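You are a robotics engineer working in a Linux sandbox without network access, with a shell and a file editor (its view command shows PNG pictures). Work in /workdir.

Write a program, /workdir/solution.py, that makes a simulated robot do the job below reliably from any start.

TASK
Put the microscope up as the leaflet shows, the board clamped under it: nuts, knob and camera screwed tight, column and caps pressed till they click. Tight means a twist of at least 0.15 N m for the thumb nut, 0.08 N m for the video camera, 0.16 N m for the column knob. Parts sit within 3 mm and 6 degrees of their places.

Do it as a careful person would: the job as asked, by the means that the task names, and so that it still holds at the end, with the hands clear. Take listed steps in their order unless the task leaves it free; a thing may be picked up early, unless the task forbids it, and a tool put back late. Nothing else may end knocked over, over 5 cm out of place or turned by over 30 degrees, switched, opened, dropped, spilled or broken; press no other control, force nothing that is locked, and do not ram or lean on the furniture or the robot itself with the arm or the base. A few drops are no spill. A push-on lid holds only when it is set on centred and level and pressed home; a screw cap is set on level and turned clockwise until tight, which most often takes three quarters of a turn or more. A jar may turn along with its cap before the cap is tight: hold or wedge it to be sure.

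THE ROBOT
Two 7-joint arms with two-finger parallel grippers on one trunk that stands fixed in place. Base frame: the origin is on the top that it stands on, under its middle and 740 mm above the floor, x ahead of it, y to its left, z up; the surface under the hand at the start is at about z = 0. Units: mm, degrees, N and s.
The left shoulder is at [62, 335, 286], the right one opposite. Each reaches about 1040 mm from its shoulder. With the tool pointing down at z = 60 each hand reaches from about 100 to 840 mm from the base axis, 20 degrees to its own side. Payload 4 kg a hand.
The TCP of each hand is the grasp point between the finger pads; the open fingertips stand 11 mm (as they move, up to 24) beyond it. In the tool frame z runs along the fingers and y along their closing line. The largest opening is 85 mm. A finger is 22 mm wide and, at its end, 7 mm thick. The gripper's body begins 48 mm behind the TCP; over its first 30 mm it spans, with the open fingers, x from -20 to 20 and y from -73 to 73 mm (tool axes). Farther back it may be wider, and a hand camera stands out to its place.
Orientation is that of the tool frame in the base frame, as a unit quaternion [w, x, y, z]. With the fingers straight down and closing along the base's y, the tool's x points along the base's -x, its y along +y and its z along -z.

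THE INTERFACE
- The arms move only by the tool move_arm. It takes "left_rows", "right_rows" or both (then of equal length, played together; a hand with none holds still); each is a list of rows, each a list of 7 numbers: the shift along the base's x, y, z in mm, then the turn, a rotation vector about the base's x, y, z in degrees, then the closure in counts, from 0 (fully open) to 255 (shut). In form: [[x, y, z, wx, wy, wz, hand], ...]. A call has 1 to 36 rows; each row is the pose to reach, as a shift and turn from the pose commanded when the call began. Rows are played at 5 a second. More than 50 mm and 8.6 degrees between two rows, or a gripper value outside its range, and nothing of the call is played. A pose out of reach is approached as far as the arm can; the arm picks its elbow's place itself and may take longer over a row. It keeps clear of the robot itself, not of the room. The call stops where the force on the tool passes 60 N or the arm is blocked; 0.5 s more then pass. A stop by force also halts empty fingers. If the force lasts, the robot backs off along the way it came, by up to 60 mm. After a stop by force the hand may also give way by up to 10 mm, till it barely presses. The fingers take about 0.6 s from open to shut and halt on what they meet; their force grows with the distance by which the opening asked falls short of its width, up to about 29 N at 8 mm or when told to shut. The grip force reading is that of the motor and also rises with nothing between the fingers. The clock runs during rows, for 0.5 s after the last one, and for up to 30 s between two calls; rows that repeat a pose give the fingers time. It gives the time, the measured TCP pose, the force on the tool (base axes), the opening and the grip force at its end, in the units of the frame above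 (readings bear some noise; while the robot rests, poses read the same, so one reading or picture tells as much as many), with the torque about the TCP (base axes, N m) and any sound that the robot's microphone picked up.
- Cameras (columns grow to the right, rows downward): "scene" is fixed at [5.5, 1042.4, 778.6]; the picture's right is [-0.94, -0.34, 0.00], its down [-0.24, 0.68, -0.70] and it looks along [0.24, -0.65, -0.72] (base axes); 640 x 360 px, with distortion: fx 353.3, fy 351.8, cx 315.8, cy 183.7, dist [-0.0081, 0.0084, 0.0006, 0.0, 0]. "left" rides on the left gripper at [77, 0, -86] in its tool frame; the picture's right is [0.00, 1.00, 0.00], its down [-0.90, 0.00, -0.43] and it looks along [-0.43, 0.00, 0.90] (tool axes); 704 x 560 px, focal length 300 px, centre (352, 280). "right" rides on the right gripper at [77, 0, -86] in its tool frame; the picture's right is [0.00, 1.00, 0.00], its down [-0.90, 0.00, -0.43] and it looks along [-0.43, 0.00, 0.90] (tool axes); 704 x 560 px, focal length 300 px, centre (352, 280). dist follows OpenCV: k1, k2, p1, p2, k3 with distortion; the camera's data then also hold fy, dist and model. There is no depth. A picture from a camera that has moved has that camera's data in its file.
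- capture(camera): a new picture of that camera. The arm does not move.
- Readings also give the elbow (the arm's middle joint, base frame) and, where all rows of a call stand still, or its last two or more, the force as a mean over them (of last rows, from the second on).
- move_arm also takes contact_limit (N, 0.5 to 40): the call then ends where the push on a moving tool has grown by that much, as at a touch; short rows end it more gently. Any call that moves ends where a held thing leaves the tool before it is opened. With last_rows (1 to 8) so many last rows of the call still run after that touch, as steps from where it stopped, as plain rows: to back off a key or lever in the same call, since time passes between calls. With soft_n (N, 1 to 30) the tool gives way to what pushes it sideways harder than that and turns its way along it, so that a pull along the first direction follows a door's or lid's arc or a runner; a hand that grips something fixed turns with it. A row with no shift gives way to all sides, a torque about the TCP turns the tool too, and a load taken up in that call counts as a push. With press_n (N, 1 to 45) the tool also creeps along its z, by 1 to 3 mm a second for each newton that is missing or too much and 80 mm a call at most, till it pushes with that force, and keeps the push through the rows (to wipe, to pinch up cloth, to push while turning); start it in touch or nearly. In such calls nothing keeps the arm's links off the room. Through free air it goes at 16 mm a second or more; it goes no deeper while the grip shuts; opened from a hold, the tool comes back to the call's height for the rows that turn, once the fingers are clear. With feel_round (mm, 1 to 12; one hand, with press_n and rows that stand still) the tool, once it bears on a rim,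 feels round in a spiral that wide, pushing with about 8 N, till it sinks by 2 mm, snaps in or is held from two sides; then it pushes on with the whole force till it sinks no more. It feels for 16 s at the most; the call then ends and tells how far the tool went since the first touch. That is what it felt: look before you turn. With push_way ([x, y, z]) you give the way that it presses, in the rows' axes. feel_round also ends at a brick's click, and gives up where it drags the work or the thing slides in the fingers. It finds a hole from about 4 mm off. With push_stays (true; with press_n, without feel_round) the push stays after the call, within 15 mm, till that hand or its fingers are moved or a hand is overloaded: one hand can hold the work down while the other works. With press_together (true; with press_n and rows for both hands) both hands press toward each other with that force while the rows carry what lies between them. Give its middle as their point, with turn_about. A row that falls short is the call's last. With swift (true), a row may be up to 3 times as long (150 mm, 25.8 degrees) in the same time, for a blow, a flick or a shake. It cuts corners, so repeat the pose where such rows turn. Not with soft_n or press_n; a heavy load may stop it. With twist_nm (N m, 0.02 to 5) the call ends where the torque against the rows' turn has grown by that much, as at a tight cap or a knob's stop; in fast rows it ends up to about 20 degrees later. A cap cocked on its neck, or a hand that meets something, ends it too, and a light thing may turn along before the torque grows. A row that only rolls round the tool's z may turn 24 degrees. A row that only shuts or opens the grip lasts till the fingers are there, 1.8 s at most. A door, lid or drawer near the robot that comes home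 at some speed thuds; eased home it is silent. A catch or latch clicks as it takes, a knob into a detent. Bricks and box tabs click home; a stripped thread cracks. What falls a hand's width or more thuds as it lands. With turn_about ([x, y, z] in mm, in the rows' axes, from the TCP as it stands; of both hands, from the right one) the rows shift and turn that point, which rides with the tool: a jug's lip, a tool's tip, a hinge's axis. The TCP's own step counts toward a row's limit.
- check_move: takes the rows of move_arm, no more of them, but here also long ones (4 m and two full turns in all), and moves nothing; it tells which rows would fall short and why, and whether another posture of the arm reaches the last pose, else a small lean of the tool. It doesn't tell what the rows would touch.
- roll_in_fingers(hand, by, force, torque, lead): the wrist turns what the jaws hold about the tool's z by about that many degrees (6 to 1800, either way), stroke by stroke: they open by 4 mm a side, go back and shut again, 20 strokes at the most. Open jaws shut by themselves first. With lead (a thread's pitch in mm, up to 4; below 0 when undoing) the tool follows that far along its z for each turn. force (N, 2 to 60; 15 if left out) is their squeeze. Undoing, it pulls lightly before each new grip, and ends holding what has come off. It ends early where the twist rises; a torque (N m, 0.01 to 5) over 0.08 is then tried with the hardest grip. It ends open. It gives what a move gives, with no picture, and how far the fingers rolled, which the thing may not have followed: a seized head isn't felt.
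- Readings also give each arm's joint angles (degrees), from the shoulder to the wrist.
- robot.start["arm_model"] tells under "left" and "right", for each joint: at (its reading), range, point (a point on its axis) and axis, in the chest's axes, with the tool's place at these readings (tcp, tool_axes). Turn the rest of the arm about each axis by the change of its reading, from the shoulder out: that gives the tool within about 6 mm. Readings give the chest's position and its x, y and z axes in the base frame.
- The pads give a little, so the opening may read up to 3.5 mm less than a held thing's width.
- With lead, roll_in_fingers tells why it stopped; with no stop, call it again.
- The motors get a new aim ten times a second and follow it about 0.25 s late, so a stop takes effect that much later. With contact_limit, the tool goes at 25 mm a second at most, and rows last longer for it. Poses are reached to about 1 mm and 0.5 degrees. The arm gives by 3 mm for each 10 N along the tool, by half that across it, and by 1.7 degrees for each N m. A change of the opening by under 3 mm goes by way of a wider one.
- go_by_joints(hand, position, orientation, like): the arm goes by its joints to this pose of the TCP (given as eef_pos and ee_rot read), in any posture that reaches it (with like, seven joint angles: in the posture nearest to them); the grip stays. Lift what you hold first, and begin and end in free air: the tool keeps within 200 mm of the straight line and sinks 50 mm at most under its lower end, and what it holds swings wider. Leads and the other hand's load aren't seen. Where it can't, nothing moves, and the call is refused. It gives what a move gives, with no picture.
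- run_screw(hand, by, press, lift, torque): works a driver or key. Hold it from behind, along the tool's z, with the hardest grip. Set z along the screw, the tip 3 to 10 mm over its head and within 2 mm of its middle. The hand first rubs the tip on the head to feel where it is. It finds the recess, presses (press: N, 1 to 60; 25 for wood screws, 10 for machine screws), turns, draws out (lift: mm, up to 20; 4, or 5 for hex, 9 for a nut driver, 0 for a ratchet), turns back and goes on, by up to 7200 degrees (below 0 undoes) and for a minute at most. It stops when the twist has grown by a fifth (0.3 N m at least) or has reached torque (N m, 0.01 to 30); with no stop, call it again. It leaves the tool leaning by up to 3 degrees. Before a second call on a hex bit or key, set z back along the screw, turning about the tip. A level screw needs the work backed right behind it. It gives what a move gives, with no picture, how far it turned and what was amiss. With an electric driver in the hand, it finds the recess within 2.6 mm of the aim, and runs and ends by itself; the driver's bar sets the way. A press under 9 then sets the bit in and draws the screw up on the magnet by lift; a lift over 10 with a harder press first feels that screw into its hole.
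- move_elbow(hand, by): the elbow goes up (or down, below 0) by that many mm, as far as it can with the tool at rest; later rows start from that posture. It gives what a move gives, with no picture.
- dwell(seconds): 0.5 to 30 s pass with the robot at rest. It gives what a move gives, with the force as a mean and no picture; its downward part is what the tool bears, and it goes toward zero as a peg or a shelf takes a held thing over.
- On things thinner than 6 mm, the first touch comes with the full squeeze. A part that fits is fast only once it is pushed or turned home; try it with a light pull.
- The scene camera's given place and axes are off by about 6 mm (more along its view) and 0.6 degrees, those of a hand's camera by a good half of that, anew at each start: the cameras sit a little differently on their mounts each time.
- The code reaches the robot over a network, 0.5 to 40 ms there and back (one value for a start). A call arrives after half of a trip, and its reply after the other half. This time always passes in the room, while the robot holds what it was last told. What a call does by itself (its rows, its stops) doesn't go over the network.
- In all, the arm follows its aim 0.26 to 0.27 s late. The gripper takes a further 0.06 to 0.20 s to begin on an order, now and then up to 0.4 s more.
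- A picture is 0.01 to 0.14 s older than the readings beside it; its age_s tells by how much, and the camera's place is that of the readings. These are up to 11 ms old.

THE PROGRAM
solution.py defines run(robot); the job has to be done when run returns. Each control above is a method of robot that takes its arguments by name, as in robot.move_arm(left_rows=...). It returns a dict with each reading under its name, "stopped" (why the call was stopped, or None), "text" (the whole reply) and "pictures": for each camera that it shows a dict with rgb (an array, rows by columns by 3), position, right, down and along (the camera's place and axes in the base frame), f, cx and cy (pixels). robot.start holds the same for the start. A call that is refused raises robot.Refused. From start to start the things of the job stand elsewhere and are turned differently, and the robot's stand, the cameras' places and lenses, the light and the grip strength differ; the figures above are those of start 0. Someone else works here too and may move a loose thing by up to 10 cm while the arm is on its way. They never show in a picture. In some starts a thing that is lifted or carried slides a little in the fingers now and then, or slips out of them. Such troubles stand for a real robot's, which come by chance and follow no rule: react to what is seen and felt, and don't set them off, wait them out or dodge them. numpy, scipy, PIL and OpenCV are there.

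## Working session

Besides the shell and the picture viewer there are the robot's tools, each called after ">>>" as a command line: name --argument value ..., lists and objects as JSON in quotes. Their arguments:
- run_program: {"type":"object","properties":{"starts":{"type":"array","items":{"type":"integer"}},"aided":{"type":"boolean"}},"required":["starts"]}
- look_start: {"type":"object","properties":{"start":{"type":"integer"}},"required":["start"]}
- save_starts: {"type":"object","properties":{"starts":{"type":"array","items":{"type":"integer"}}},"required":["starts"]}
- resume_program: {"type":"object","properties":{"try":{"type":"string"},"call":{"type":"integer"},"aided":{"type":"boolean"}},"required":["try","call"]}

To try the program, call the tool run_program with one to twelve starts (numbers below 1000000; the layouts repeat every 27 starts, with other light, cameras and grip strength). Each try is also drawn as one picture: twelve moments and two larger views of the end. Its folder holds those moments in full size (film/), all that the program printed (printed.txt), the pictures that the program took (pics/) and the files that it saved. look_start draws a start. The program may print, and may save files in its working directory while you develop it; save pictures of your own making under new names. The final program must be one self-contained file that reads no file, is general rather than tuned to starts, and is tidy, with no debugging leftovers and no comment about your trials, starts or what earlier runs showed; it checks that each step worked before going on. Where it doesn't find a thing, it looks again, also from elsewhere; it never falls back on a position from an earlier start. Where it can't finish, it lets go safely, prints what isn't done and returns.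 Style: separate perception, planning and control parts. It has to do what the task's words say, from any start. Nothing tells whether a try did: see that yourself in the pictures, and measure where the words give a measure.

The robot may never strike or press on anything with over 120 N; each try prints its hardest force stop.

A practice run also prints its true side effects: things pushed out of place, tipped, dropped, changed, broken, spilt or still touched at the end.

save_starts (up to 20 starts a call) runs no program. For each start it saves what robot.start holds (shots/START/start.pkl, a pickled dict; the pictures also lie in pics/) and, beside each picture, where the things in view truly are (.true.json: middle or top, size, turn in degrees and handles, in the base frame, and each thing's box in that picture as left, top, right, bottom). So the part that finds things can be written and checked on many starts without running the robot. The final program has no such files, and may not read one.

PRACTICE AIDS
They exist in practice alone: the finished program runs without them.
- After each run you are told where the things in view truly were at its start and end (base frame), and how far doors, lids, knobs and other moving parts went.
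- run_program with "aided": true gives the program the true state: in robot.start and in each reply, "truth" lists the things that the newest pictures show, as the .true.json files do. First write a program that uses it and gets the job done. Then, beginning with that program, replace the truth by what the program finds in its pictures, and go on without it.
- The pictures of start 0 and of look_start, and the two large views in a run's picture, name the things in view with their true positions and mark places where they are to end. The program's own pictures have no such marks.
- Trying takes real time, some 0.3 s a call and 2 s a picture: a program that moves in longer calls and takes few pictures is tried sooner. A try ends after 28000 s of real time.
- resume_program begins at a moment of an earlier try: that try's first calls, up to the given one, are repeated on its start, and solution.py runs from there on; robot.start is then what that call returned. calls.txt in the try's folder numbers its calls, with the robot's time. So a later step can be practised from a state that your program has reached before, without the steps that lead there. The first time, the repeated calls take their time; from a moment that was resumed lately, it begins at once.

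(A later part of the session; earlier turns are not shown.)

```bash
cd /workdir && cat src/35_grasps.py src/45_skills.py
```

```text
STAND_OFF = 70.0            # from where the hand looks at a part before it takes it
HOVER = 42.0                # how far over its goal a part is held while the hand looks at both
LEAST_ROOM = 1.2
STEEPEST = 68.0
LONGEST_STROKE = 140
FAIR, DEAR = 6.5, 20.0      # costs of one transfer
REGRASP = 2.5               # the cost of setting a part down and taking it up again
SHOULDER_RADIUS = 67.0      # how far an arm's base stands out from its axis as it swings
TILTS = (np.arange(0, 360, 90)[:, None] + (0, 7, 15, 25, 35, 45, 55, 65, 75, 83)).ravel()


@dataclass(eq=False)
class Berth:
    """A place out of which a part is lifted straight up, or into which it is lowered."""
    kind: Kind
    place: np.ndarray       # in the host's frame, if there is a host
    host: Thing = None
    travel: float = 3.0     # the height over the place at which part and berth first meet
    step: Step = None       # the step that is done once the part is here

    @property
    def pose(self):
        return self.host.pose @ self.place if self.host else self.place

    @property
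    def thread(self):
        return self.step.thread if self.step else None

    @property
    def floor(self):
        """The height that the fingertips stay above."""
        if self.host:
            return self.pose[2, 3] + self.kind.finger_floor
        return max(carry(self.pose, self.kind.corners)[:, 2].min() + 0.4, 1.2)

    @property
    def lie(self):
        """The row that gives the height of the part's own points over that floor."""
        return tuple((self.pose[2] - (0, 0, 0, self.floor)).round(3))


@dataclass(eq=False)
class Grasp:
    tool: np.ndarray        # in the part's frame
    width: float
    cost: float = 0.0


@dataclass
class Stance:
    """How an arm stands while the part that it holds is in a berth."""
    likeness: np.ndarray    # the part's turn against the berth
    joints: np.ndarray
    opening: float          # of the fingers as they come or leave
    cost: float
    stroke: float = 0.0     # how far the hand can turn the part clockwise from here


@dataclass
class Transfer:
    part: Thing
    hand: str
    grasp: Grasp
    take: Stance
    source: Berth
    goal: Berth
    cost: float


def tool_places(grip, tool, ups):
    """Places for a tool that is turned in one way, with its pads on a grip and above the floors.

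    Each of the ups gives a point's height over one floor."""
    tip, poses = fingertip(grip.width), []
    axes = ups[:, :3] @ (grip.frame @ tool)[:3, :3]
    reach = grip.breadth / 2 - 9
    sideways = np.r_[0, -4, 4, between([-reach], [reach], 14)[:, 0] if reach > 8 else []]
    top = max(grip.high - 12, (grip.low + grip.high) / 2)
    heights = np.r_[np.arange(top, max(grip.low, top - 60), -18), top + 4, top + 8, top + 11]
    for margin, x, z in itertools.product((0.0, 4.4), sideways, heights):
        pose = grip.frame @ shift(x, 0, z) @ tool @ shift(z=10 - tip)
        for up, slope, along in zip(ups, np.abs(axes), axes * (1, 0, 1)):
            lowest = up @ pose @ (0, 0, tip, 1) - slope[:2] @ (PAD_WIDTH / 2, grip.width / 2 + 10)
            pose, margin = pose @ shift(*along * max(0.0, margin - lowest) / (along @ along)), 0.0
        if all(length(pose[:3, 3] - other[:3, 3]) > 1.5 for other in poses):
            poses.append(pose)
    return poses


def looseness(kind, grip, tool, ups):
    """A cost for pads that cover little of a grip or are far from the centre of gravity."""
    tip = fingertip(grip.width)
    face = lattice(np.linspace(-0.5, 0.5, 41) * grip.breadth, [0],
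                   np.linspace(grip.low, grip.high, 31))
    on_pad = carry(inverse(tool) @ grip.frame, face)
    on_pad = on_pad[(np.abs(on_pad[:, 0]) < PAD_WIDTH / 2 - 1)
                    & (on_pad[:, 2] < tip - 0.5) & (on_pad[:, 2] > tip - PAD_LENGTH)]
    if len(on_pad) < 3 or tip - on_pad[:, 2].min() < 2.5:
        return np.inf
    middle, bite = on_pad.mean(0), tip - on_pad[:, 2].min()
    lever = length(np.cross(carry(tool, middle) - kind.centre, ups[:, :3])).max()
    return 8 / bite + 3 / length(on_pad.std(0)) + (middle[0] / 6) ** 2 + (lever / 40) ** 2


@lru_cache(maxsize=32)
def grasps_for(kind, *lies):
    """The ways to hold a part that suit each of its lies, the best first."""
    ups, grasps = np.array(lies), []
    for grip, tool in itertools.product(kind.grips, spin(TILTS, 1) @ DOWN):
        axes = ups[:, :3] @ (grip.frame @ tool)[:3, :3]
        tilts = angle_between(axes, -Z)
        if tilts.max() < STEEPEST and np.abs(axes[:, 1]).max() < 0.75:
            cost = grip.cost + np.sum((tilts / 45) ** 2 + tilts / 60)
            for pose in tool_places(grip, tool, ups):
                loose = looseness(kind, grip, pose, ups)
                grasps += [Grasp(pose @ flip, grip.width, cost + loose) for flip in spin((0, 180))]
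    return sorted(grasps, key=lambda grasp: grasp.cost)


@lru_cache(maxsize=4096)
def clears_its_part(kind, grasp):
    balls = hand_balls(round(grasp.width + 6))
    middles = carry(grasp.tool @ np.array([shift(z=-back) for back in (0, 10, 25)]), balls[:, :3])
    return (kind.skin_tree.query(middles, distance_upper_bound=62)[0] - balls[:, 3]).min() > 0.8


def awkwardness(joints):
    """A cost for postures near the joints' limits, with a straight wrist or across the trunk."""
    near_limits = np.sum(np.maximum(0, 1 - slack(joints) / 18) ** 2, -1)
    straight_wrist = np.maximum(0, 1 - np.abs(joints[..., 5]) / 30) ** 2
    across_trunk = np.maximum(0, joints[..., 0] - 82) / 5
    twisted = np.abs(joints[..., [4, 6]]).sum(-1) / 400
    cost = 2 * near_limits + 4 * straight_wrist + across_trunk + twisted
    return np.where((slack(joints).min(-1) > 1) & (np.abs(joints[..., 5]) > 10), cost, np.inf)


def tightness(room):
    """A cost for having little room."""
    return np.where(room > LEAST_ROOM, 4 * np.maximum(0.0, 1 - room / 14) ** 2, np.inf)


def within_reach(hand, berth):
    return length((berth.pose[:3, 3] - SHOULDER[hand])[:2]) < 960


def lean_from(one, other, kind):
    """How far a part has to be tipped to get from one lie into another."""
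    return angle_between((one @ kind.likenesses)[:, 2, :3], other[2, :3]).min()


def way_out(part, room):
    """How far a part has to rise to be clear of what it is threaded on or stuck in."""
    heights = part.heights_under(room.points([part]), 2.0) - part.points[:, 2].min()
    heights = np.r_[3.0, np.sort(heights[heights > 3]), np.inf]
    return heights[np.argmax(np.diff(heights) > 8)]


class Approach:
    """Finds how one hand can come at one berth."""

    def __init__(self, obstacles, berth, leeway=0.0):
        self.obstacles, self.hand, self.berth, self.leeway = obstacles, obstacles.hand, berth, leeway
        self.floor, self.stances = berth.floor, {}

    def room_at(self, tools, joints, opening):
        return self.obstacles.room_for_arm(joints, opening, NO_LOAD, tools, self.floor) + self.leeway

    def misgivings(self, tools):
        """A cost for each tool pose that is like one with which something went wrong."""
        return np.array([sum(REGRASP for other in self.obstacles.mishaps if max(gap(tool, other)) < 25)
                         for tool in tools])

    def stroke_from(self, tool, joints, opening):
        """How far the hand can swing clockwise round the berth's axis."""
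        angles, pose = np.arange(0, LONGEST_STROKE + 1, 10), self.berth.pose
        tools = pose @ spin(-angles) @ inverse(pose) @ tool
        track = posture(self.hand, tools, is_flipped(joints))
        fine = ((awkwardness(track) < 3.5)
                & (np.abs(np.diff(track, axis=0, prepend=track[:1])).max(1) < 25)
                & (self.room_at(tools, track, opening) > LEAST_ROOM))
        return angles[max(0, np.cumprod(fine).sum() - 1)]

    def stance(self, grasp, flipped):
        if (grasp, flipped) not in self.stances:
            self.stances[grasp, flipped] = self.best_stance(grasp, flipped)
        return self.stances[grasp, flipped]

    def best_stance(self, grasp, flipped):
        berth, best, least = self.berth, None, np.inf
        likenesses = berth.kind.likenesses if is_upright(berth.pose) else np.eye(4)[None]
        tools = berth.pose @ likenesses @ grasp.tool
        if np.isinf(awkwardness(posture(self.hand, tools, flipped))).all():
            return None
        costs = tightness(self.obstacles.room_for_hand(tools, grasp.width, floor=self.floor) + self.leeway)
        if np.isinf(costs).all():
            return None
        misgivings = self.misgivings(tools)
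        outward = [tools @ shift(z=-back) for back in (0, 8, 20, 40, STAND_OFF)]
        upward = [shift(z=rise) @ tools for rise in np.linspace(0, berth.travel + HOVER, 5)]
        tools = np.stack(outward + upward, 1)
        joints = posture(self.hand, tools, flipped)
        awkward = awkwardness(joints).max(-1) + misgivings
        for k in np.argsort(costs + awkward):
            if costs[k] + awkward[k] >= least:
                break
            way, track = tools[k], joints[k]
            shut = self.room_at(way[5:], track[5:], grasp.width).min()
            for spare, cost in ((8.0, 0.0), (5.0, 0.3), (3.0, 1.0)) if shut > LEAST_ROOM else ():
                opening = grasp.width + 2 * spare
                room = min(shut, self.room_at(way[:5], track[:5], opening).min())
                cost += awkward[k] + tightness(room)
                if cost < least:
                    stroke = (self.stroke_from(way[0], track[0], opening) if berth.thread
                              else LONGEST_STROKE)
                    cost += 2 * (LONGEST_STROKE / max(stroke, 1) - 1)
                    if stroke >= 40 and cost < least:
                        best = Stance(likenesses[k], track[0], opening, cost, stroke)
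                        least = 0.8 * cost - 0.1
                if room == shut:
                    break
        return best


class Planner:
    """Plans the transfers of one part. The hands come with a cost for using each."""

    def __init__(self, room, hands, part):
        self.room, self.hands, self.part = room, hands, part
        self.source = Berth(part.kind, part.pose, travel=way_out(part, room))
        obstacles = cache(lambda hand: Obstacles(room, hand, without=[part]))
        self.approach = cache(lambda hand, berth: Approach(obstacles(hand), berth))

    def transfer(self, source, goal, budget):
        """The best way from one berth to another in a single grasp, if any is cheap enough."""
        kind, best = self.part.kind, None
        hands = [hand for hand in self.hands if within_reach(hand, source) and within_reach(hand, goal)]
        grasps = grasps_for(kind, source.lie, goal.lie)
        for grasp, hand, flipped in itertools.product(grasps, hands, (False, True)):
            cost = self.hands[hand] + grasp.cost + 1.2 * flipped
            ends = self.approach(hand, source), self.approach(hand, goal)
            for end in sorted(ends, key=lambda approach: -len(approach.stances)):
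                stance = cost < budget and clears_its_part(kind, grasp) and end.stance(grasp, flipped)
                cost += stance.cost if stance else np.inf
            if cost < budget:
                best = Transfer(self.part, hand, grasp, ends[0].stance(grasp, flipped), source, goal, cost)
                budget = 0.9 * cost - 0.1
        return best

    def first_of(self, count, source, goal, budget):
        """The first of so many transfers from one berth to another, with the cost of them all."""
        if count == 1:
            return self.transfer(source, goal, min(budget, DEAR))
        best = None
        for stopover in self.stopovers if self.transfer(goal, goal, DEAR) else ():
            first = self.transfer(source, stopover, min(budget - 2 * REGRASP, DEAR))
            onward = first and self.first_of(count - 1, stopover, goal, budget - first.cost - REGRASP)
            if onward:
                best = replace(first, cost=first.cost + REGRASP + onward.cost)
                budget = 0.9 * best.cost
                if best.cost < FAIR * count:
                    break
        return best

    def free_spots(self, count):
        """Places on the table with much room round them, where both hands reach if that can be."""
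        spots = lattice(np.arange(120, 620, 20.0), np.arange(-700, 900, 20.0), [0.0])
        space = cKDTree(self.room.points([self.part])[:, :2]).query(spots[:, :2])[0]
        space = np.minimum(space, self.room.table.depth_of(spots)) - self.part.kind.radius
        merit = np.minimum(space, 60.0)
        for shoulder in SHOULDER.values():
            merit -= 0.2 * np.maximum(0, np.abs(length(spots[:, :2] - shoulder[:2]) - 480) - 190)
        chosen = []
        for spot in spots[space > 8][np.argsort(-merit[space > 8])]:
            if len(chosen) < count and all(length(spot - other) > 120 for other in chosen):
                chosen.append(spot)
        return chosen

    @cached_property
    def stopovers(self):
        """Berths in which the part can be left, to be taken up anew."""
        room, kind, lie, berths = self.room, self.part.kind, self.part.pose, []
        feet = [thing for thing in room.things if thing.kind is FOOT and kind is LAMP]
        for foot, step, yaw in itertools.product(feet, steps_with(kind), (0, 180, 90, 270)):
            berth = Berth(kind, step.place @ spin(yaw), foot, step.travel)
            others = cKDTree(room.points([self.part, foot]))
            if others.query(Thing(kind, berth.pose).points)[0].min() > 6:
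                berths.append(berth)
        usual = kind.usual_rests[0]
        rests = sorted(kind.rests, key=lambda rest: lean_from(rest, lie, kind) if kind.found_lying
                       else lean_from(rest, usual, kind) + lean_from(rest, lie, kind) / 2)
        for rest, spot in itertools.product(rests[:1 if kind.found_lying or lie[2, 2] > 0.9 else 2],
                                            self.free_spots(3)):
            rest = min(rest @ kind.likenesses, key=lambda alike: angle_between(alike[2, :3], lie[2, :3]))
            rest = shift(*-carry(rest, kind.centre)[:2]) @ rest
            yaws = np.arange(0, 360 / (kind.symmetry if is_upright(rest) else 1), 60)
            berths += [Berth(kind, shift(*spot) @ yaw @ rest) for yaw in spin(yaws)]
        return berths


def plan_transfer(room, hands, parts, goal):
    """Which of the parts to take and where to bring it: to the goal, or else to a stopover."""
    planners, best = [Planner(room, hands, part) for part in parts], None
    for count in (1, 2, 3):
        for planner in planners:
            if count == 1 or not best or best.cost > FAIR * count:
                best = planner.first_of(count, planner.source, goal, best.cost if best else np.inf) or best
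        if best and best.cost < FAIR * (count + 1):
            break
    return best


def way_aside(room, assembly):
    """A short, free way for the foot if the screen would else come too near an arm's base."""
    screen = Thing(SCREEN, assembly.foot.pose @ place_on_foot(steps_with(SCREEN)[0]))
    outline_from_above = cKDTree(screen.points[:, :2])
    ways = lattice(np.arange(-36, 37, 4.0), np.arange(-36, 37, 4.0), [0.0])
    to_axes = np.min([outline_from_above.query((axis - ways)[:, :2])[0]
                      for axis in SHOULDER.values()], 0)
    if to_axes[length(ways).argmin()] > SHOULDER_RADIUS + 3:
        return None
    ways = ways[(to_axes > SHOULDER_RADIUS + 13) & (length(ways) < 38)]
    others = cKDTree(room.points(assembly.things))
    gaps = np.array([others.query(assembly.foot.points + way)[0].min() for way in ways])
    merits = np.where(gaps > 10, np.minimum(gaps, 30) - length(ways) / 3, -np.inf)
    return ways[merits.argmax()] if np.isfinite(merits).any() else None


def close_in(arm, tool, width):
    """Moves the open fingers round a part and shuts them; whether they have hold of it."""
    arm.glide(tool @ shift(z=-STAND_OFF + 8))
    arm.glide(tool @ shift(z=-4), WALK, contact_limit=TOUCH)
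    if not arm.stopped:
        arm.settle(tool @ shift(z=-4), 0.5)
        arm.glide(tool, CREEP, contact_limit=TOUCH)
    return gap(arm.pose, tool)[0] < 2.5 and arm.shut_on(width)


def withdraw(arm, opening):
    """Lets go and draws the fingers back along their length."""
    arm.open_to(opening)
    arm.glide(arm.pose @ shift(z=-STAND_OFF), 8.0)


def lift_out(arm, travel):
    """Lifts what the hand holds clear of its berth; whether it came free."""
    start = arm.pose
    for _ in range(3):
        arm.glide(shift(z=travel + HOVER) @ start, WALK, contact_limit=9.0)
        if not arm.stopped:
            return True
    return False


def likeliest_hole(taps):
    """Where a chamfered hole lies, to judge by the places round its mouth at which taps ended."""
    holes = lattice(np.arange(-6, 6.1, 0.5), np.arange(-6, 6.1, 0.5))
    off = length(holes[:, None] - taps[:, :2])
    rims = taps[:, 2] + 1.6 * np.maximum(3.2 - off, 0)
    misfits = (len(taps) * rims.var(1) / 0.8 ** 2 + (rims.mean(1) / 2.0) ** 2
               + 6 * np.exp(-(off / 0.9) ** 2).sum(1) + (length(holes) / 2.2) ** 2)
    return holes[misfits.argmin()]


def tap_in(arm, mouth):
    """Seeks a hole by light taps with a part that would swing if it were rubbed round on the rim."""
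    taps = []
    for _ in range(14):
        arm.rise(mouth[2, 3] - 8 - arm.pose[2, 3], CREEP, contact_limit=TOUCH)
        taps.append((arm.pose - mouth)[:3, 3])
        if not arm.stopped or taps[-1][2] < -6:
            return True
        arm.play([shift(z=2 - min(taps[-1][2], -1)) @ arm.pose])
        over = shift(*likeliest_hole(np.array(taps)), (arm.pose - mouth)[2, 3]) @ mouth
        arm.glide(over)
        arm.settle(over, 0.6)
    return False


def lower_into(arm, seat, travel, feel):
    """Lowers the tool to its seat, giving way sideways. Gives the height at which it ends.

    With feel, a part that bears on a rim is tapped or rubbed round on it to find the hole."""
    def height():
        return arm.pose[2, 3] - seat[2, 3]

    arm.glide(shift(z=travel + 20) @ seat)
    arm.glide(shift(z=travel + 5) @ seat, WALK, contact_limit=TOUCH)
    if not arm.stopped:
        arm.settle(shift(z=travel + 5) @ seat)
    hanging, tries, shaky = arm.force, 8, arm.part.kind.wobble > 1
    if feel and shaky and not tap_in(arm, shift(z=travel) @ seat):
        return height()
    for level, pace in ((travel - 6, CREEP), (6, WALK), (-MISSED - 3, CREEP)):
        while height() > level + 2 and tries:
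            give = np.clip(0.15 * (arm.force - hanging)[:2], -1, 1) * bool(arm.stopped)
            before = height()
            arm.glide(shift(*give, level - before) @ arm.pose, CREEP if arm.stopped else pace,
                      contact_limit=TOUCH)
            tries -= 1
            if arm.clicked or arm.stopped and (height() < SEATED or not feel):
                return height()
            if arm.stopped and before - height() < 1:
                on_rim = height() > max(travel - 16, travel / 2, 2 * SEATED) and not shaky
                arm.press(FEELING, **{"feel_round": 4} if on_rim else {})
                arm.ease()
                if arm.clicked or height() < SEATED or before - height() < 1.5:
                    return height()
    return height()


def press_home(arm):
    """Presses harder and harder until the part clicks; whether it did."""
    for force in (16.0, 24.0, 34.0):
        if not arm.clicked:
            arm.press(force, 8)
    return arm.clicked


def holds_fast(arm):
    """Whether what the fingers hold stands a light pull."""
    seat = arm.pose
    arm.rise(7.0, 0.7, contact_limit=TOUCH + 1)
    fast = bool(arm.stopped) or arm.pose[2, 3] < seat[2, 3] + 3.5
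    arm.glide(seat, CREEP)
    return fast


def start_thread(arm, axis, stroke, thread):
    """Turns a part on to its thread. Gives the turns made, or zero if it hasn't caught.

    On a loose counterpart it is pressed level before and after, since a pull would tell nothing."""
    push = max(4.0, thread.press / 2)
    if thread.press:
        arm.press(push)
    turned = -arm.swing(axis, -stroke, twist_nm=thread.twist_after(0), **pressing(push))
    if thread.press:
        arm.press(thread.press)
    arm.ease()
    return turned / 360 if turned > stroke / 2 and (thread.press or holds_fast(arm)) else 0.0


def screw_down(arm, axis, tool, stance, width, thread, turns):
    """Turns a part on, stroke by stroke, until it has stood the twist twice in a row.

    Gives whether it did, and the turns that the part has made in all."""
    most, stops, push = max(turns, thread.turns) + 2, 0, pressing(thread.press)
    while stops < 2 and turns < most and arm.shut_on(width):
        if thread.press:
            arm.press(thread.press)
        stroke = stance.stroke / (2 if stops else 1)
        turns -= arm.swing(axis, -stroke, thread.depth_after(stroke / 360),
                           twist_nm=thread.twist_after(turns), **push) / 360
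        stops = stops + 1 if "torque" in arm.stopped else 0
        if stops == 2:
            arm.swing(axis, -REBOUND, **push)
        elif arm.stopped and not stops:
            most = turns
        if thread.press:
            arm.ease()
        arm.open_to(stance.opening)
        start = shift(z=-thread.depth_after(turns)) @ tool
        arm.swing(axis, heading((start @ inverse(arm.pose))[:3, 0]), arm.pose[2, 3] - start[2, 3])
        arm.settle(start, 0.6)
    return stops == 2 and turns > thread.turns - 1.2, turns


def let_down(arm):
    """Lowers what the hand holds until it touches something, and lets go."""
    for _ in range(5):
        arm.rise(-100.0, WALK, contact_limit=TOUCH)
        if arm.stopped:
            break
    withdraw(arm, arm.opening + 16)
```

```bash
cd /workdir && cat src/10_kit.py src/40_control.py
```

```text
# ======================================================================================
# The kit: shapes of the parts and the leaflet's steps
# ======================================================================================

@dataclass(frozen=True, eq=False)
class Grip:
    """Two opposite faces by which a part can be held; they face along the y of the frame."""
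    frame: np.ndarray
    width: float
    breadth: float
    low: float
    high: float
    cost: float = 0.0


ACROSS_X, ACROSS_Y = spin(90), np.eye(4)


def by_ends(height, breadth):
    """The grip on a part's top and bottom, for when it has fallen on its side."""
    return Grip(shift(z=height / 2) @ spin(90, 0), height, breadth, -breadth / 2, breadth / 2, 1.0)


@dataclass(eq=False)
class Kind:
    """A sort of thing. Its frame has z up and the origin at the bottom, as it sits when fitted."""
    name: str
    solids: list
    grips: tuple = ()
    symmetry: int = 1               # how many turns about z leave it the same
    finger_floor: float = 1.0       # when it is in its place, fingertips stay above this height
    found_at: float = 0.0           # the height of the stand on which it is laid out
    found_lying: bool = False
    reversible: bool = False        # whether it is the same upside down
    wobble: float = 1.0             # how many times more than other parts it can lean in its place

    @cached_property
    def corners(self):
        return np.concatenate([solid.rings.reshape(-1, 3) for solid in self.solids])

    @cached_property
    def centre(self):
        """The centre of gravity."""
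        low, high = self.corners.min(0), self.corners.max(0)
        points = low + (high - low) * lattice(*[np.arange(0.02, 1, 0.04)] * 3)
        return points[self.contains(points)].mean(0)

    @cached_property
    def radius(self):
        return length(self.corners - self.centre).max()

    @cached_property
    def likenesses(self):
        return spin(np.arange(self.symmetry) * 360 / self.symmetry)

    def contains(self, points, without=None):
        return np.any([np.zeros(len(points), bool)]
                      + [solid.depth_of(points) > 0 for solid in self.solids
                         if solid is not without], 0)

    @cached_property
    def edges(self):
        """Samples along the edges: each a point, the edge's direction and its faces' normals."""
        spacing, samples = max(1.2, self.radius / 40), []
        for solid in self.solids:
            start, end, first, second = solid.edges.transpose(1, 0, 2)
            counts = np.maximum(1, np.round(length(end - start) / spacing).astype(int))
            share = np.concatenate([(np.arange(count) + 0.5) / count for count in counts])
            start, end, first, second = np.repeat(solid.edges, counts, 0).transpose(1, 0, 2)
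            points = start + (end - start) * share[:, None]
            outer, one, other = (self.contains(points + 0.15 * way, without=solid)
                                 for way in (first + second, first - second, second - first))
            real = np.where(outer, one != other, ~one & ~other)
            samples.append(np.stack([points, unit(end - start), first, second], 1)[real])
        return np.concatenate(samples)

    @cached_property
    def skin(self):
        """Points on the outer surface, their normals and their colours."""
        spacing = np.clip(self.radius / 25, 2.5, 8.0)
        patches = [solid.skin(spacing) for solid in self.solids]
        points, normals = (np.concatenate(part) for part in zip(*patches))
        colours = np.repeat([solid.colour for solid in self.solids], [len(p) for p, _ in patches])
        bare = np.flatnonzero(~self.contains(points + 0.1 * normals))
        kept = bare[thinned(points[bare] + 0.4 * spacing * normals[bare], 0.7 * spacing)]
        return points[kept], normals[kept], colours[kept]

    @cached_property
    def skin_tree(self):
        return cKDTree(self.skin[0])

    @cached_property
    def off_edges(self):
        """Which points of the skin lie far enough from the sharp edges to show their colour."""
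        sharp = np.sum(self.edges[:, 2] * self.edges[:, 3], 1) < 0.8
        return cKDTree(self.edges[sharp, 0]).query(self.skin[0])[0] > max(1.5, self.radius / 40)

    @cached_property
    def rests(self):
        """The different poses in which it can lie on a level surface at height zero."""
        hull, rests = ConvexHull(self.corners), []
        for corners, plane in zip(self.corners[hull.simplices], hull.equations):
            down, sides = plane[:3], np.roll(corners, -1, 0) - corners
            inward = unit(np.cross(sides, self.centre - corners)) @ down
            alike = self.likenesses[:, :3, :3] @ -down
            if self.reversible and down[2] > 0.9:
                continue
            if ((inward.min() > -0.02 or inward.max() < 0.02)
                    and all(angle_between(alike, rest[2, :3]).min() > 12 for rest in rests)):
                axis = unit(np.cross(down, -Z)) if abs(down[2]) < 0.9999 else X
                rests.append(shift(z=-plane[3]) @ turn(axis * angle_between(down, -Z)))
        return rests

    @cached_property
    def usual_rests(self):
        if self.found_lying:
            return [shift(z=height) @ rest for rest in self.rests if abs(rest[2, 1]) > 0.95
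                    for height in {0.0, self.found_at}]
        return [shift(z=self.found_at)]


ROUND = 24


def sleeve(colour, height, width=36, x=0.0, holes=()):
    """A block that slides over the column."""
    return box(colour, width, 28, 0, height, x=x, corner=3,
               holes=[box(colour, 24.6, 16.6, 0, height), *holes])


def socket(width, depth, low, high, x, y):
    """A socket with a chamfered mouth for a bar of the given section."""
    hole = tapered("pale", [(low, width + 0.6, depth + 0.6), (high - 3, width + 0.6, depth + 0.6),
                            (high, width + 4, depth + 4)], x, y)
    return box("pale", width + 8.8, depth + 8.8, low, high, x, y, holes=[hole])


def ring_on_sleeve(name, colour, height, outside, inside, thickness):
    solids = [sleeve(colour, height), box(colour, 18, 56 - inside / 2 - 2, 0, thickness,
                                          y=-41 + inside / 4),
              disc(colour, outside, 0, thickness, y=-70,
                   holes=[disc(colour, inside, 0, thickness, y=-70)])]
    link = 56 - outside / 2
    return Kind(name, solids, (Grip(shift(y=-14 - link / 2) @ ACROSS_X, 18, link - 4, 0, thickness),
                               Grip(ACROSS_X, 36, 22, 0, height), by_ends(height, 28),
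                               Grip(ACROSS_Y, 28, 30, thickness + 1, height, 1.0)))


def screen_solids(low):
    return [box("dark", 40, 10, low, low + 16), box("dark", 128, 13, low + 16, low + 96),
            box("glass", 116, 0.4, low + 22, low + 90, y=-6.5)]


BOTH = (1, -1)
FOOT = Kind("foot", [
    box("pale", 200, 150, 2, 14, corner=10), socket(24, 16, 14, 38.5, 0, 55),
    *(socket(12, 12, 14, 30.5, 85 * side, -15) for side in BOTH),
    *(lathe("metal", [(14, 6), (38.5, 6), (40, 4)], shift(42 * side, -15)) for side in BOTH),
    *(disc("metal", 5.5, 14, 22.5, 72.5 * side, -57) for side in BOTH)])
STAGE = Kind("stage plate", [
    box("blue", 116, 54, 0, 8, holes=[disc("blue", 7.2, 0, 8, 42 * side) for side in BOTH]),
    *(box("blue", width, depth, 8, high, x * right, y * back) for right in BOTH for back in BOTH
      for width, depth, high, x, y in ((24, 2.5, 12, 44, 10), (2, 8, 11, 27.6, 12.5),
                                       (8.6, 2, 11, 22.3, 15.5)))],
    (Grip(ACROSS_Y, 54, 60, 0, 8), Grip(ACROSS_Y, 54, 116, 0, 8, 2.0),
     *(Grip(shift(44 * side), 22.5, 24, 8, 12, 5.0) for side in BOTH),
     Grip(ACROSS_X, 57.2, 33, 8, 11, 6.0)), symmetry=2)
BOARD = Kind("logic board", [
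    box("green", 52, 28, 0, 4), box("metal", 16, 15.6, 4, 5, -11, 4.2)],
    (Grip(ACROSS_Y, 28, 22, 0, 4),), finger_floor=0.4, found_at=12)
CLAMP = Kind("board clamp", [
    box("red", 26, 16, 0, 10, holes=[disc("red", 7.3, 0, 10)]), box("red", 7, 8, 4.5, 10, -16.5)],
    (Grip(ACROSS_Y, 16, 26, 0, 10), Grip(shift(-3.5) @ ACROSS_X, 33, 8, 4.5, 10, 2.0),
     by_ends(10, 16)), finger_floor=4.3)
NUT = Kind("thumb nut", [
    disc("brass", 14, 0, 3), disc("brass", 24.3, 3, 12.5, holes=[disc("brass", 6, 3, 12.5)])],
    (Grip(ACROSS_Y, 24.3, 2, 3, 12.5), by_ends(12.5, 12)), symmetry=ROUND, finger_floor=2.5)
CAP = Kind("dimmer cap", [disc("dark", 21.6, 0, 15), disc("orange", 16.5, 15, 16)],
           (Grip(ACROSS_Y, 21.6, 2, 0, 15), by_ends(16, 14)), symmetry=ROUND, finger_floor=3.5)
COLUMN = Kind("column", [
    tapered("metal", [(0, 21, 13), (2, 24, 16), (149.5, 24, 16), (153, 19.6, 11.6)]),
    box("metal", 36, 15.8, 24.3, 30), disc("metal", 7.8, 153, 162)],
    (Grip(ACROSS_X, 24, 16, 45, 120), Grip(ACROSS_Y, 16, 24, 60, 140)), symmetry=2, finger_floor=32,
    found_lying=True)
SPACER = Kind("column spacer", [sleeve("red", 24)],
              (Grip(ACROSS_X, 36, 22, 0, 24), Grip(ACROSS_Y, 28, 30, 0, 24), by_ends(24, 28)),
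              symmetry=2, finger_floor=3, reversible=True)
RING_LIGHT = ring_on_sleeve("ring light", "cream", 24, 58, 38, 10)
LENS_ARM = ring_on_sleeve("lens arm", "dark", 30, 46, 30.6, 14)
BRACKET = Kind("screen bracket", [sleeve("grey", 20, 134, 49, [box("grey", 41, 10.8, 0, 20, 88)])],
               (Grip(shift(40), 28, 110, 0, 20), by_ends(20, 28)), finger_floor=3, reversible=True)
KNOB = Kind("column knob", [disc("dark", 19.5, 0, 11), disc("dark", 31.5, 11, 23)],
            (Grip(ACROSS_Y, 31.7, 2, 11, 23), by_ends(23, 16)), symmetry=ROUND, finger_floor=8)
LENS = Kind("zoom lens", [
    disc("dark", 30, 0, 32), disc("dark", 40, 32, 70.5), disc("metal", 24, 70.5, 75.7),
    disc("glass", 17.5, 75.7, 76)], 
    (Grip(ACROSS_Y, 40, 2, 33, 70), Grip(ACROSS_Y, 30, 2, 1, 31, 2.0), by_ends(76, 20)),
    symmetry=ROUND, finger_floor=36)
VIDEO = Kind("video camera", [
    disc("metal", 38, 0, 5), disc("blue", 40.5, 5, 40), disc("dark", 28, 40, 40.3)],
    (Grip(ACROSS_Y, 41.4, 2, 5, 39), by_ends(40.3, 30)), symmetry=ROUND, finger_floor=10)
SCREEN = Kind("screen", screen_solids(0), (Grip(ACROSS_Y, 14, 128, 20, 96),), finger_floor=25,
              wobble=2.5)
LAMP_HEAD = shift(-11.3, 0, 68.5) @ spin(-120, 1)
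LAMP = Kind("side lamp", [
    tapered("dark", [(0, 10, 10), (1.5, 12, 12), (38, 12, 12)]), disc("metal", 4.8, 38, 58.5),
    rod("metal", (0, 0, 58), (-6.6, 0, 68.4), 4.8),
    lathe("metal", [(0, 9), (5, 18), (20, 18)], LAMP_HEAD)],
    (Grip(ACROSS_X, 12, 12, 19, 38), Grip(ACROSS_Y, 12, 12, 19, 38),
     *(Grip(LAMP_HEAD @ spin(roll), 18, 2, 5, 20, 4.0) for roll in (0, -20, 20, 90))),
    finger_floor=19, found_at=4, found_lying=True, wobble=1.7)

RACK = Kind("rack", [box("pale", 270, 55, 0, 4.5, x=-65, corner=5), box("pale", 51, 21, 4.5, 22),
                     *(socket(12, 12, 4.5, 20.5, x, 0) for x in (-110, -170))])
SCREEN_IN_RACK = shift(z=7)
FULL_RACK = Kind("screen in its rack", RACK.solids + screen_solids(SCREEN_IN_RACK[2, 3]))
BOARD_STAND = Kind("board stand", [box("pale", 70, 50, 0, 4, corner=5),
                                   box("pale", 36, 16, 4, 12)])
LEAFLET = Kind("leaflet", [
    box("paper", 420, 192, 0, 3, y=96),
    Solid("paper", [(z, rectangle(420, 3)) for z in (0, 304)], shift(0, 2, 1) @ spin(-30, 0))])
ROBOT_STAND = Kind("robot's stand", [
    disc("grey", 98, 0, 87), box("dark", 190, 47, 87, 106, x=-20),
    rod("grey", (-5, 0, 100), (-185, 0, 770), 42),
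    *(disc("pale", 98, 0, 335, 60, 330 * side) for side in BOTH)])

COMES_WITH = {FULL_RACK: [(RACK, np.eye(4)), (SCREEN, SCREEN_IN_RACK)],
              BOARD: [(BOARD, np.eye(4)), (BOARD_STAND, shift(z=-BOARD.found_at))]}
LAID_OUT = {LEAFLET: 2, FOOT: 1, FULL_RACK: 1, STAGE: 1, COLUMN: 1, BRACKET: 1, RING_LIGHT: 1,
            LENS_ARM: 1, BOARD: 1, LENS: 1, VIDEO: 1, LAMP: 2, SPACER: 2, CLAMP: 2, KNOB: 1,
            NUT: 2, CAP: 2}


@dataclass(frozen=True)
class Thread:
    run: float              # how far the part sinks from the thread's start until it is tight
    turns: float
    twist: float            # N m, what counts as tight
    press: float = 0.0      # N, to wedge a counterpart that would otherwise turn along

    def depth_after(self, turns):
        return self.run * min(turns / self.turns, 1.0)

    def twist_after(self, turns):
        """The twist at which to stop, with a margin that shrinks as the thread runs out."""
        return self.twist * float(np.interp(turns - self.turns, (-1.5, -0.4, 1.0), (1.8, 1.4, 1.07)))


@dataclass(frozen=True, eq=False)
class Step:
    """A part goes straight down into a place on its host."""
    name: str
    kind: Kind
    host: Kind
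    place: np.ndarray       # in the host's frame; for a screwed part, the start of its thread
    travel: float           # from where part and host can first meet down to the place
    clicks: bool = False
    thread: Thread = None


def on_column(name, kind, height):
    return [Step(name, kind, COLUMN, shift(z=height), 162 - height)]


def pair(kind, x, y, z, travel, **fastening):
    return [Step(f"{side} {kind.name}", kind, FOOT, shift(sign * x, y, z) @ spin(90 - 90 * sign),
                 travel, **fastening) for side, sign in (("right", 1), ("left", -1))]


# The leaflet's order; the steps within one phase don't depend on each other.
PHASES = [
    [Step("stage plate", STAGE, FOOT, shift(0, -15, 14), 26)],
    [Step("logic board", BOARD, STAGE, shift(z=8), 3)],
    pair(CLAMP, 42, -15, 22, 18),
    pair(NUT, 42, -15, 38, 2, thread=Thread(6, 6, 0.15)),
    pair(CAP, 72.5, -57, 14, 9, clicks=True),
    [Step("column", COLUMN, FOOT, shift(0, 55, 14), 24.5, clicks=True)],
    on_column("lower spacer", SPACER, 30),
    on_column("ring light", RING_LIGHT, 54),
    on_column("lens arm", LENS_ARM, 78),
    on_column("upper spacer", SPACER, 108),
    on_column("screen bracket", BRACKET, 132),
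    [Step("column knob", KNOB, COLUMN, shift(z=159.5), 2.5, thread=Thread(7, 6, 0.16))],
    [Step("zoom lens", LENS, LENS_ARM, shift(0, -70, -18), 32)],
    [Step("video camera", VIDEO, LENS, shift(z=74.5), 1.5, thread=Thread(3.5, 2.85, 0.08, press=16))],
    [*pair(LAMP, 85, -15, 14, 16.5), Step("screen", SCREEN, BRACKET, shift(88, 0, 4), 16)],
]
STEPS = [step for phase in PHASES for step in phase]


def steps_with(kind):
    return [step for step in STEPS if step.kind is kind]


def place_on_foot(step):
    host = np.eye(4) if step.host is FOOT else place_on_foot(steps_with(step.host)[0])
    return host @ step.place


# ======================================================================================
# Control
# ======================================================================================

TOUCH = 3.5                 # N, the push that counts as a touch
CREEP, WALK = 1.2, 4.0      # mm in a row
FEELING = 8.0               # N, the push while a part feels for its hole
SEATED = 2.0                # a part that stops within this of its place has arrived
MISSED = 10.0               # one that sinks this far below its place has gone past it
REBOUND = 10.0              # how far the hand swings back after a stop by twist
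SHUT = 255


class Trouble(Exception):
    """Something went wrong that a new try may mend."""


class Refusal(Trouble):
    """The robot wouldn't make a move."""


class NoWay(Trouble):
    """A step can't be done as things stand."""


class Moved(Trouble):
    """Something has to be planned anew, as it stands differently than it was seen."""


class DeadEnd(Exception):
    """The job can't be finished."""


class Lost(Trouble):
    """A part isn't where it was thought to be."""

    def __init__(self, part, message):
        super().__init__(message)
        self.part = part


class Arm:
    """One arm and its gripper. Every motion is reckoned from the pose that was last read."""

    def __init__(self, robot, hand):
        self.robot, self.hand, self.closure = robot, hand, 0
        self.part, self.grasp, self.clicked = None, None, False
        self.note(robot.start)

    def note(self, reply):
        read = {name: np.array(reply[f"{self.hand}_{name}"], float)
                for name in ("eef_pos", "ee_rot", "joint angles", "force", "opening")}
        self.pose = shift(*read["eef_pos"])
        self.pose[:3, :3] = Rotation.from_quat(np.roll(read["ee_rot"], -1)).as_matrix()
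        self.joints, self.force = read["joint angles"], read["force"]
        self.opening = float(np.clip(read["opening"], 0, WIDE_OPEN))
        self.stopped, self.heard = reply.get("stopped") or "", str(reply.get("heard") or "")

    def call(self, control, **arguments):
        try:
            self.note(control(**arguments))
        except self.robot.Refused as refusal:
            raise Refusal(f"a move of the {self.hand} arm was refused: {refusal}") from None
        if "snap" in self.heard or "click" in self.heard or "pop" in self.heard:
            self.clicked = not self.heard.rstrip("']. ").endswith("pop")
        if self.part:
            self.part.pose = self.pose @ inverse(self.grasp.tool)
            if self.opening < 0.4 * self.grasp.width:
                part, self.part = self.part, None
                raise Lost(part, f"the {part.kind.name} slipped out of the fingers")

    def play(self, targets, **options):
        """Moves through tool poses, one for each row."""
        targets = np.array(targets)
        rows = np.c_[targets[:, :3, 3] - self.pose[:3, 3], turn_vector(targets @ inverse(self.pose))]
        rows = [[*row, self.closure] for row in rows.round(3).tolist()]
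        self.call(self.robot.move_arm, **{f"{self.hand}_rows": rows}, **options)

    def toward(self, target, share):
        """The pose that lies a share of the straight way to a target."""
        way, swing = (target - self.pose)[:3, 3], turn_vector(target @ inverse(self.pose))
        return shift(*share * way) @ turned_about(self.pose[:3, 3], share * swing) @ self.pose

    def glide(self, target, pace=20.0, **options):
        """Moves in a straight line, by about so many mm in a row."""
        distance, angle = gap(self.pose, target)
        count = int(np.clip(np.ceil(max(distance / pace, angle / 6.0)), 1, 36))
        self.play([self.toward(target, (row + 1) / count) for row in range(count)], **options)

    def rise(self, by, pace=20.0, **options):
        self.glide(shift(z=by) @ self.pose, pace, **options)

    def settle(self, target, within=0.35):
        """Takes out what the joints' friction has left of the way to a pose."""
        for leeway in np.linspace(within, 2 * within, 8):
            if length((target - self.pose)[:3, 3] * (1, 1, 0.4)) < leeway > gap(self.pose, target)[1]:
                return
            self.play([self.toward(target, 0.65)])

    def reach(self, joints):
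        """Goes to a posture by the joints; where that is refused, along the same way by rows."""
        tool = chain(self.hand, joints)[2]
        orientation = np.roll(Rotation.from_matrix(tool[:3, :3]).as_quat(), 1)
        try:
            self.call(self.robot.go_by_joints, hand=self.hand, like=joints.tolist(),
                      position=tool[:3, 3].tolist(), orientation=orientation.tolist())
        except Refusal:
            if is_flipped(joints) != is_flipped(self.joints):
                return False
            tools = chain(self.hand, between(self.joints, joints, 2.0))[2]
            for first in range(1, len(tools), 36):
                self.play(tools[first:first + 36])
                if self.stopped or gap(self.pose, tools[first:first + 36][-1])[0] > 10:
                    return False
        return not self.stopped

    def follow(self, route):
        """Goes from posture to posture, and a little way back where it can't go on."""
        for joints in route:
            start = self.pose
            if not self.reach(joints):
                self.glide(self.toward(start, min(1.0, 30 / max(*gap(self.pose, start), 1))))
                return False
        return True

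    def swing(self, axis, angle, sink=0.0, **options):
        """Turns anticlockwise round the z axis of a frame; gives the angle that was reached."""
        start = inverse(axis) @ self.pose
        shares = np.linspace(0, 1, int(abs(angle) / 8.4) + 2)[1:]
        self.play([axis @ shift(z=-sink * share) @ spin(angle * share) @ start for share in shares],
                  **options)
        return heading((inverse(axis) @ self.pose @ inverse(start))[:3, 0])

    def press(self, force, rows=6, **options):
        self.play([self.pose] * rows, **pressing(force), **options)

    def ease(self):
        """Takes a push off, so that the hand doesn't spring forward as it opens."""
        self.press(1.0)

    def open_to(self, opening):
        self.part, self.closure = None, int(np.clip(3 * (WIDE_OPEN - opening), 0, SHUT))
        self.play([self.pose])

    def shut_on(self, width):
        """Shuts the fingers; whether they hold something of that width."""
        self.closure = SHUT
        self.play([self.pose])
        if self.opening > width + 1:
            self.play([self.pose] * 3)
        return -5.0 < self.opening - width < 2.5


def pressing(force):
    return {"press_n": force, "push_way": [0, 0, -1]} if force else {}


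class Body:
    """Both arms and the cameras, and the room that they move in. One arm works at a time."""

    def __init__(self, robot):
        self.robot = robot
        self.arms = {hand: Arm(robot, hand) for hand in HANDS}
        self.cameras = {name: Camera() for name in ("scene", *HANDS)}
        self.first_views = [self.view_of(name, picture)
                            for name, picture in robot.start["pictures"].items()]
        self.room = Room(Table(self.first_views), [Thing(ROBOT_STAND, np.eye(4))])

    def view_of(self, name, picture):
        camera = self.cameras[name]
        view = view_without_robot(picture, camera, self.arms.values(), self.arms.get(name))
        if camera.table_colour is None:
            camera.table_colour = table_colour_in([view])
        view.find_table()
        return view

    def look(self, arm):
        return self.view_of(arm.hand, self.robot.capture(camera=arm.hand)["pictures"][arm.hand])

    def obstacles(self, arm):
        return Obstacles(self.room, arm.hand, self.arms[OTHER[arm.hand]].joints, [arm.part])

    def travel(self, arm, joints):
        """Goes to a posture, by other routes if one fails; whether it got there."""
        load, obstacles = NO_LOAD, self.obstacles(arm)
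        if arm.part:
            points = carry(inverse(arm.grasp.tool), arm.part.kind.skin[0])
            load = np.insert(points[thinned(points, 12.0)], 3, 8.0, axis=1)
        for skipped in (0, 4, 8):
            route = Router(obstacles, arm.joints, joints, arm.opening, load).route(skipped)
            if route is not None and arm.follow(route):
                return True
        return False

    def go(self, arm, tool, like):
        """Brings the tool to a pose, in the posture nearest to the given one."""
        if not self.travel(arm, posture(arm.hand, tool, is_flipped(like))):
            raise Trouble(f"the {arm.hand} arm has no clear way")

    def stand_off(self, arm, tool, stance):
        """Brings the empty hand before a pose, its fingers wide open if there is room for that."""
        tool = tool @ shift(z=-STAND_OFF)
        roomy = self.obstacles(arm).room_for_hand(np.array([arm.pose, tool]), WIDE_OPEN).min() > 6
        arm.open_to(WIDE_OPEN if roomy else min(arm.opening, stance.opening))
        self.go(arm, tool, stance.joints)

    def has_room(self, arm, joints):
        """Which of some postures an arm can take with ample room round it."""
        room = Obstacles(self.room, arm.hand, without=[arm.part]).room_for_arm(joints, WIDE_OPEN)
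        return (room > 16) & (slack(joints).min(-1) > 0)

    def visit(self, arm, joints):
        """Goes to a posture if there is room for it; whether it did."""
        return self.has_room(arm, joints[None])[0] and self.travel(arm, joints)

    def is_parked(self, arm):
        return length(chain(arm.hand, PARKED)[2][:, :3, 3] - arm.pose[:3, 3]).min() < 20

    def park(self, arm):
        if not (self.is_parked(arm) or any(self.visit(arm, joints) for joints in PARKED)):
            raise Trouble(f"the {arm.hand} arm can't get out of the way")

    def use(self, hand):
        self.park(self.arms[OTHER[hand]])
        return self.arms[hand]

    def tolls(self):
        """The cost of using each hand."""
        return {hand: 0.5 * self.is_parked(arm) + 6.0 * (not self.cameras[hand].calibrated)
                for hand, arm in self.arms.items()}
```

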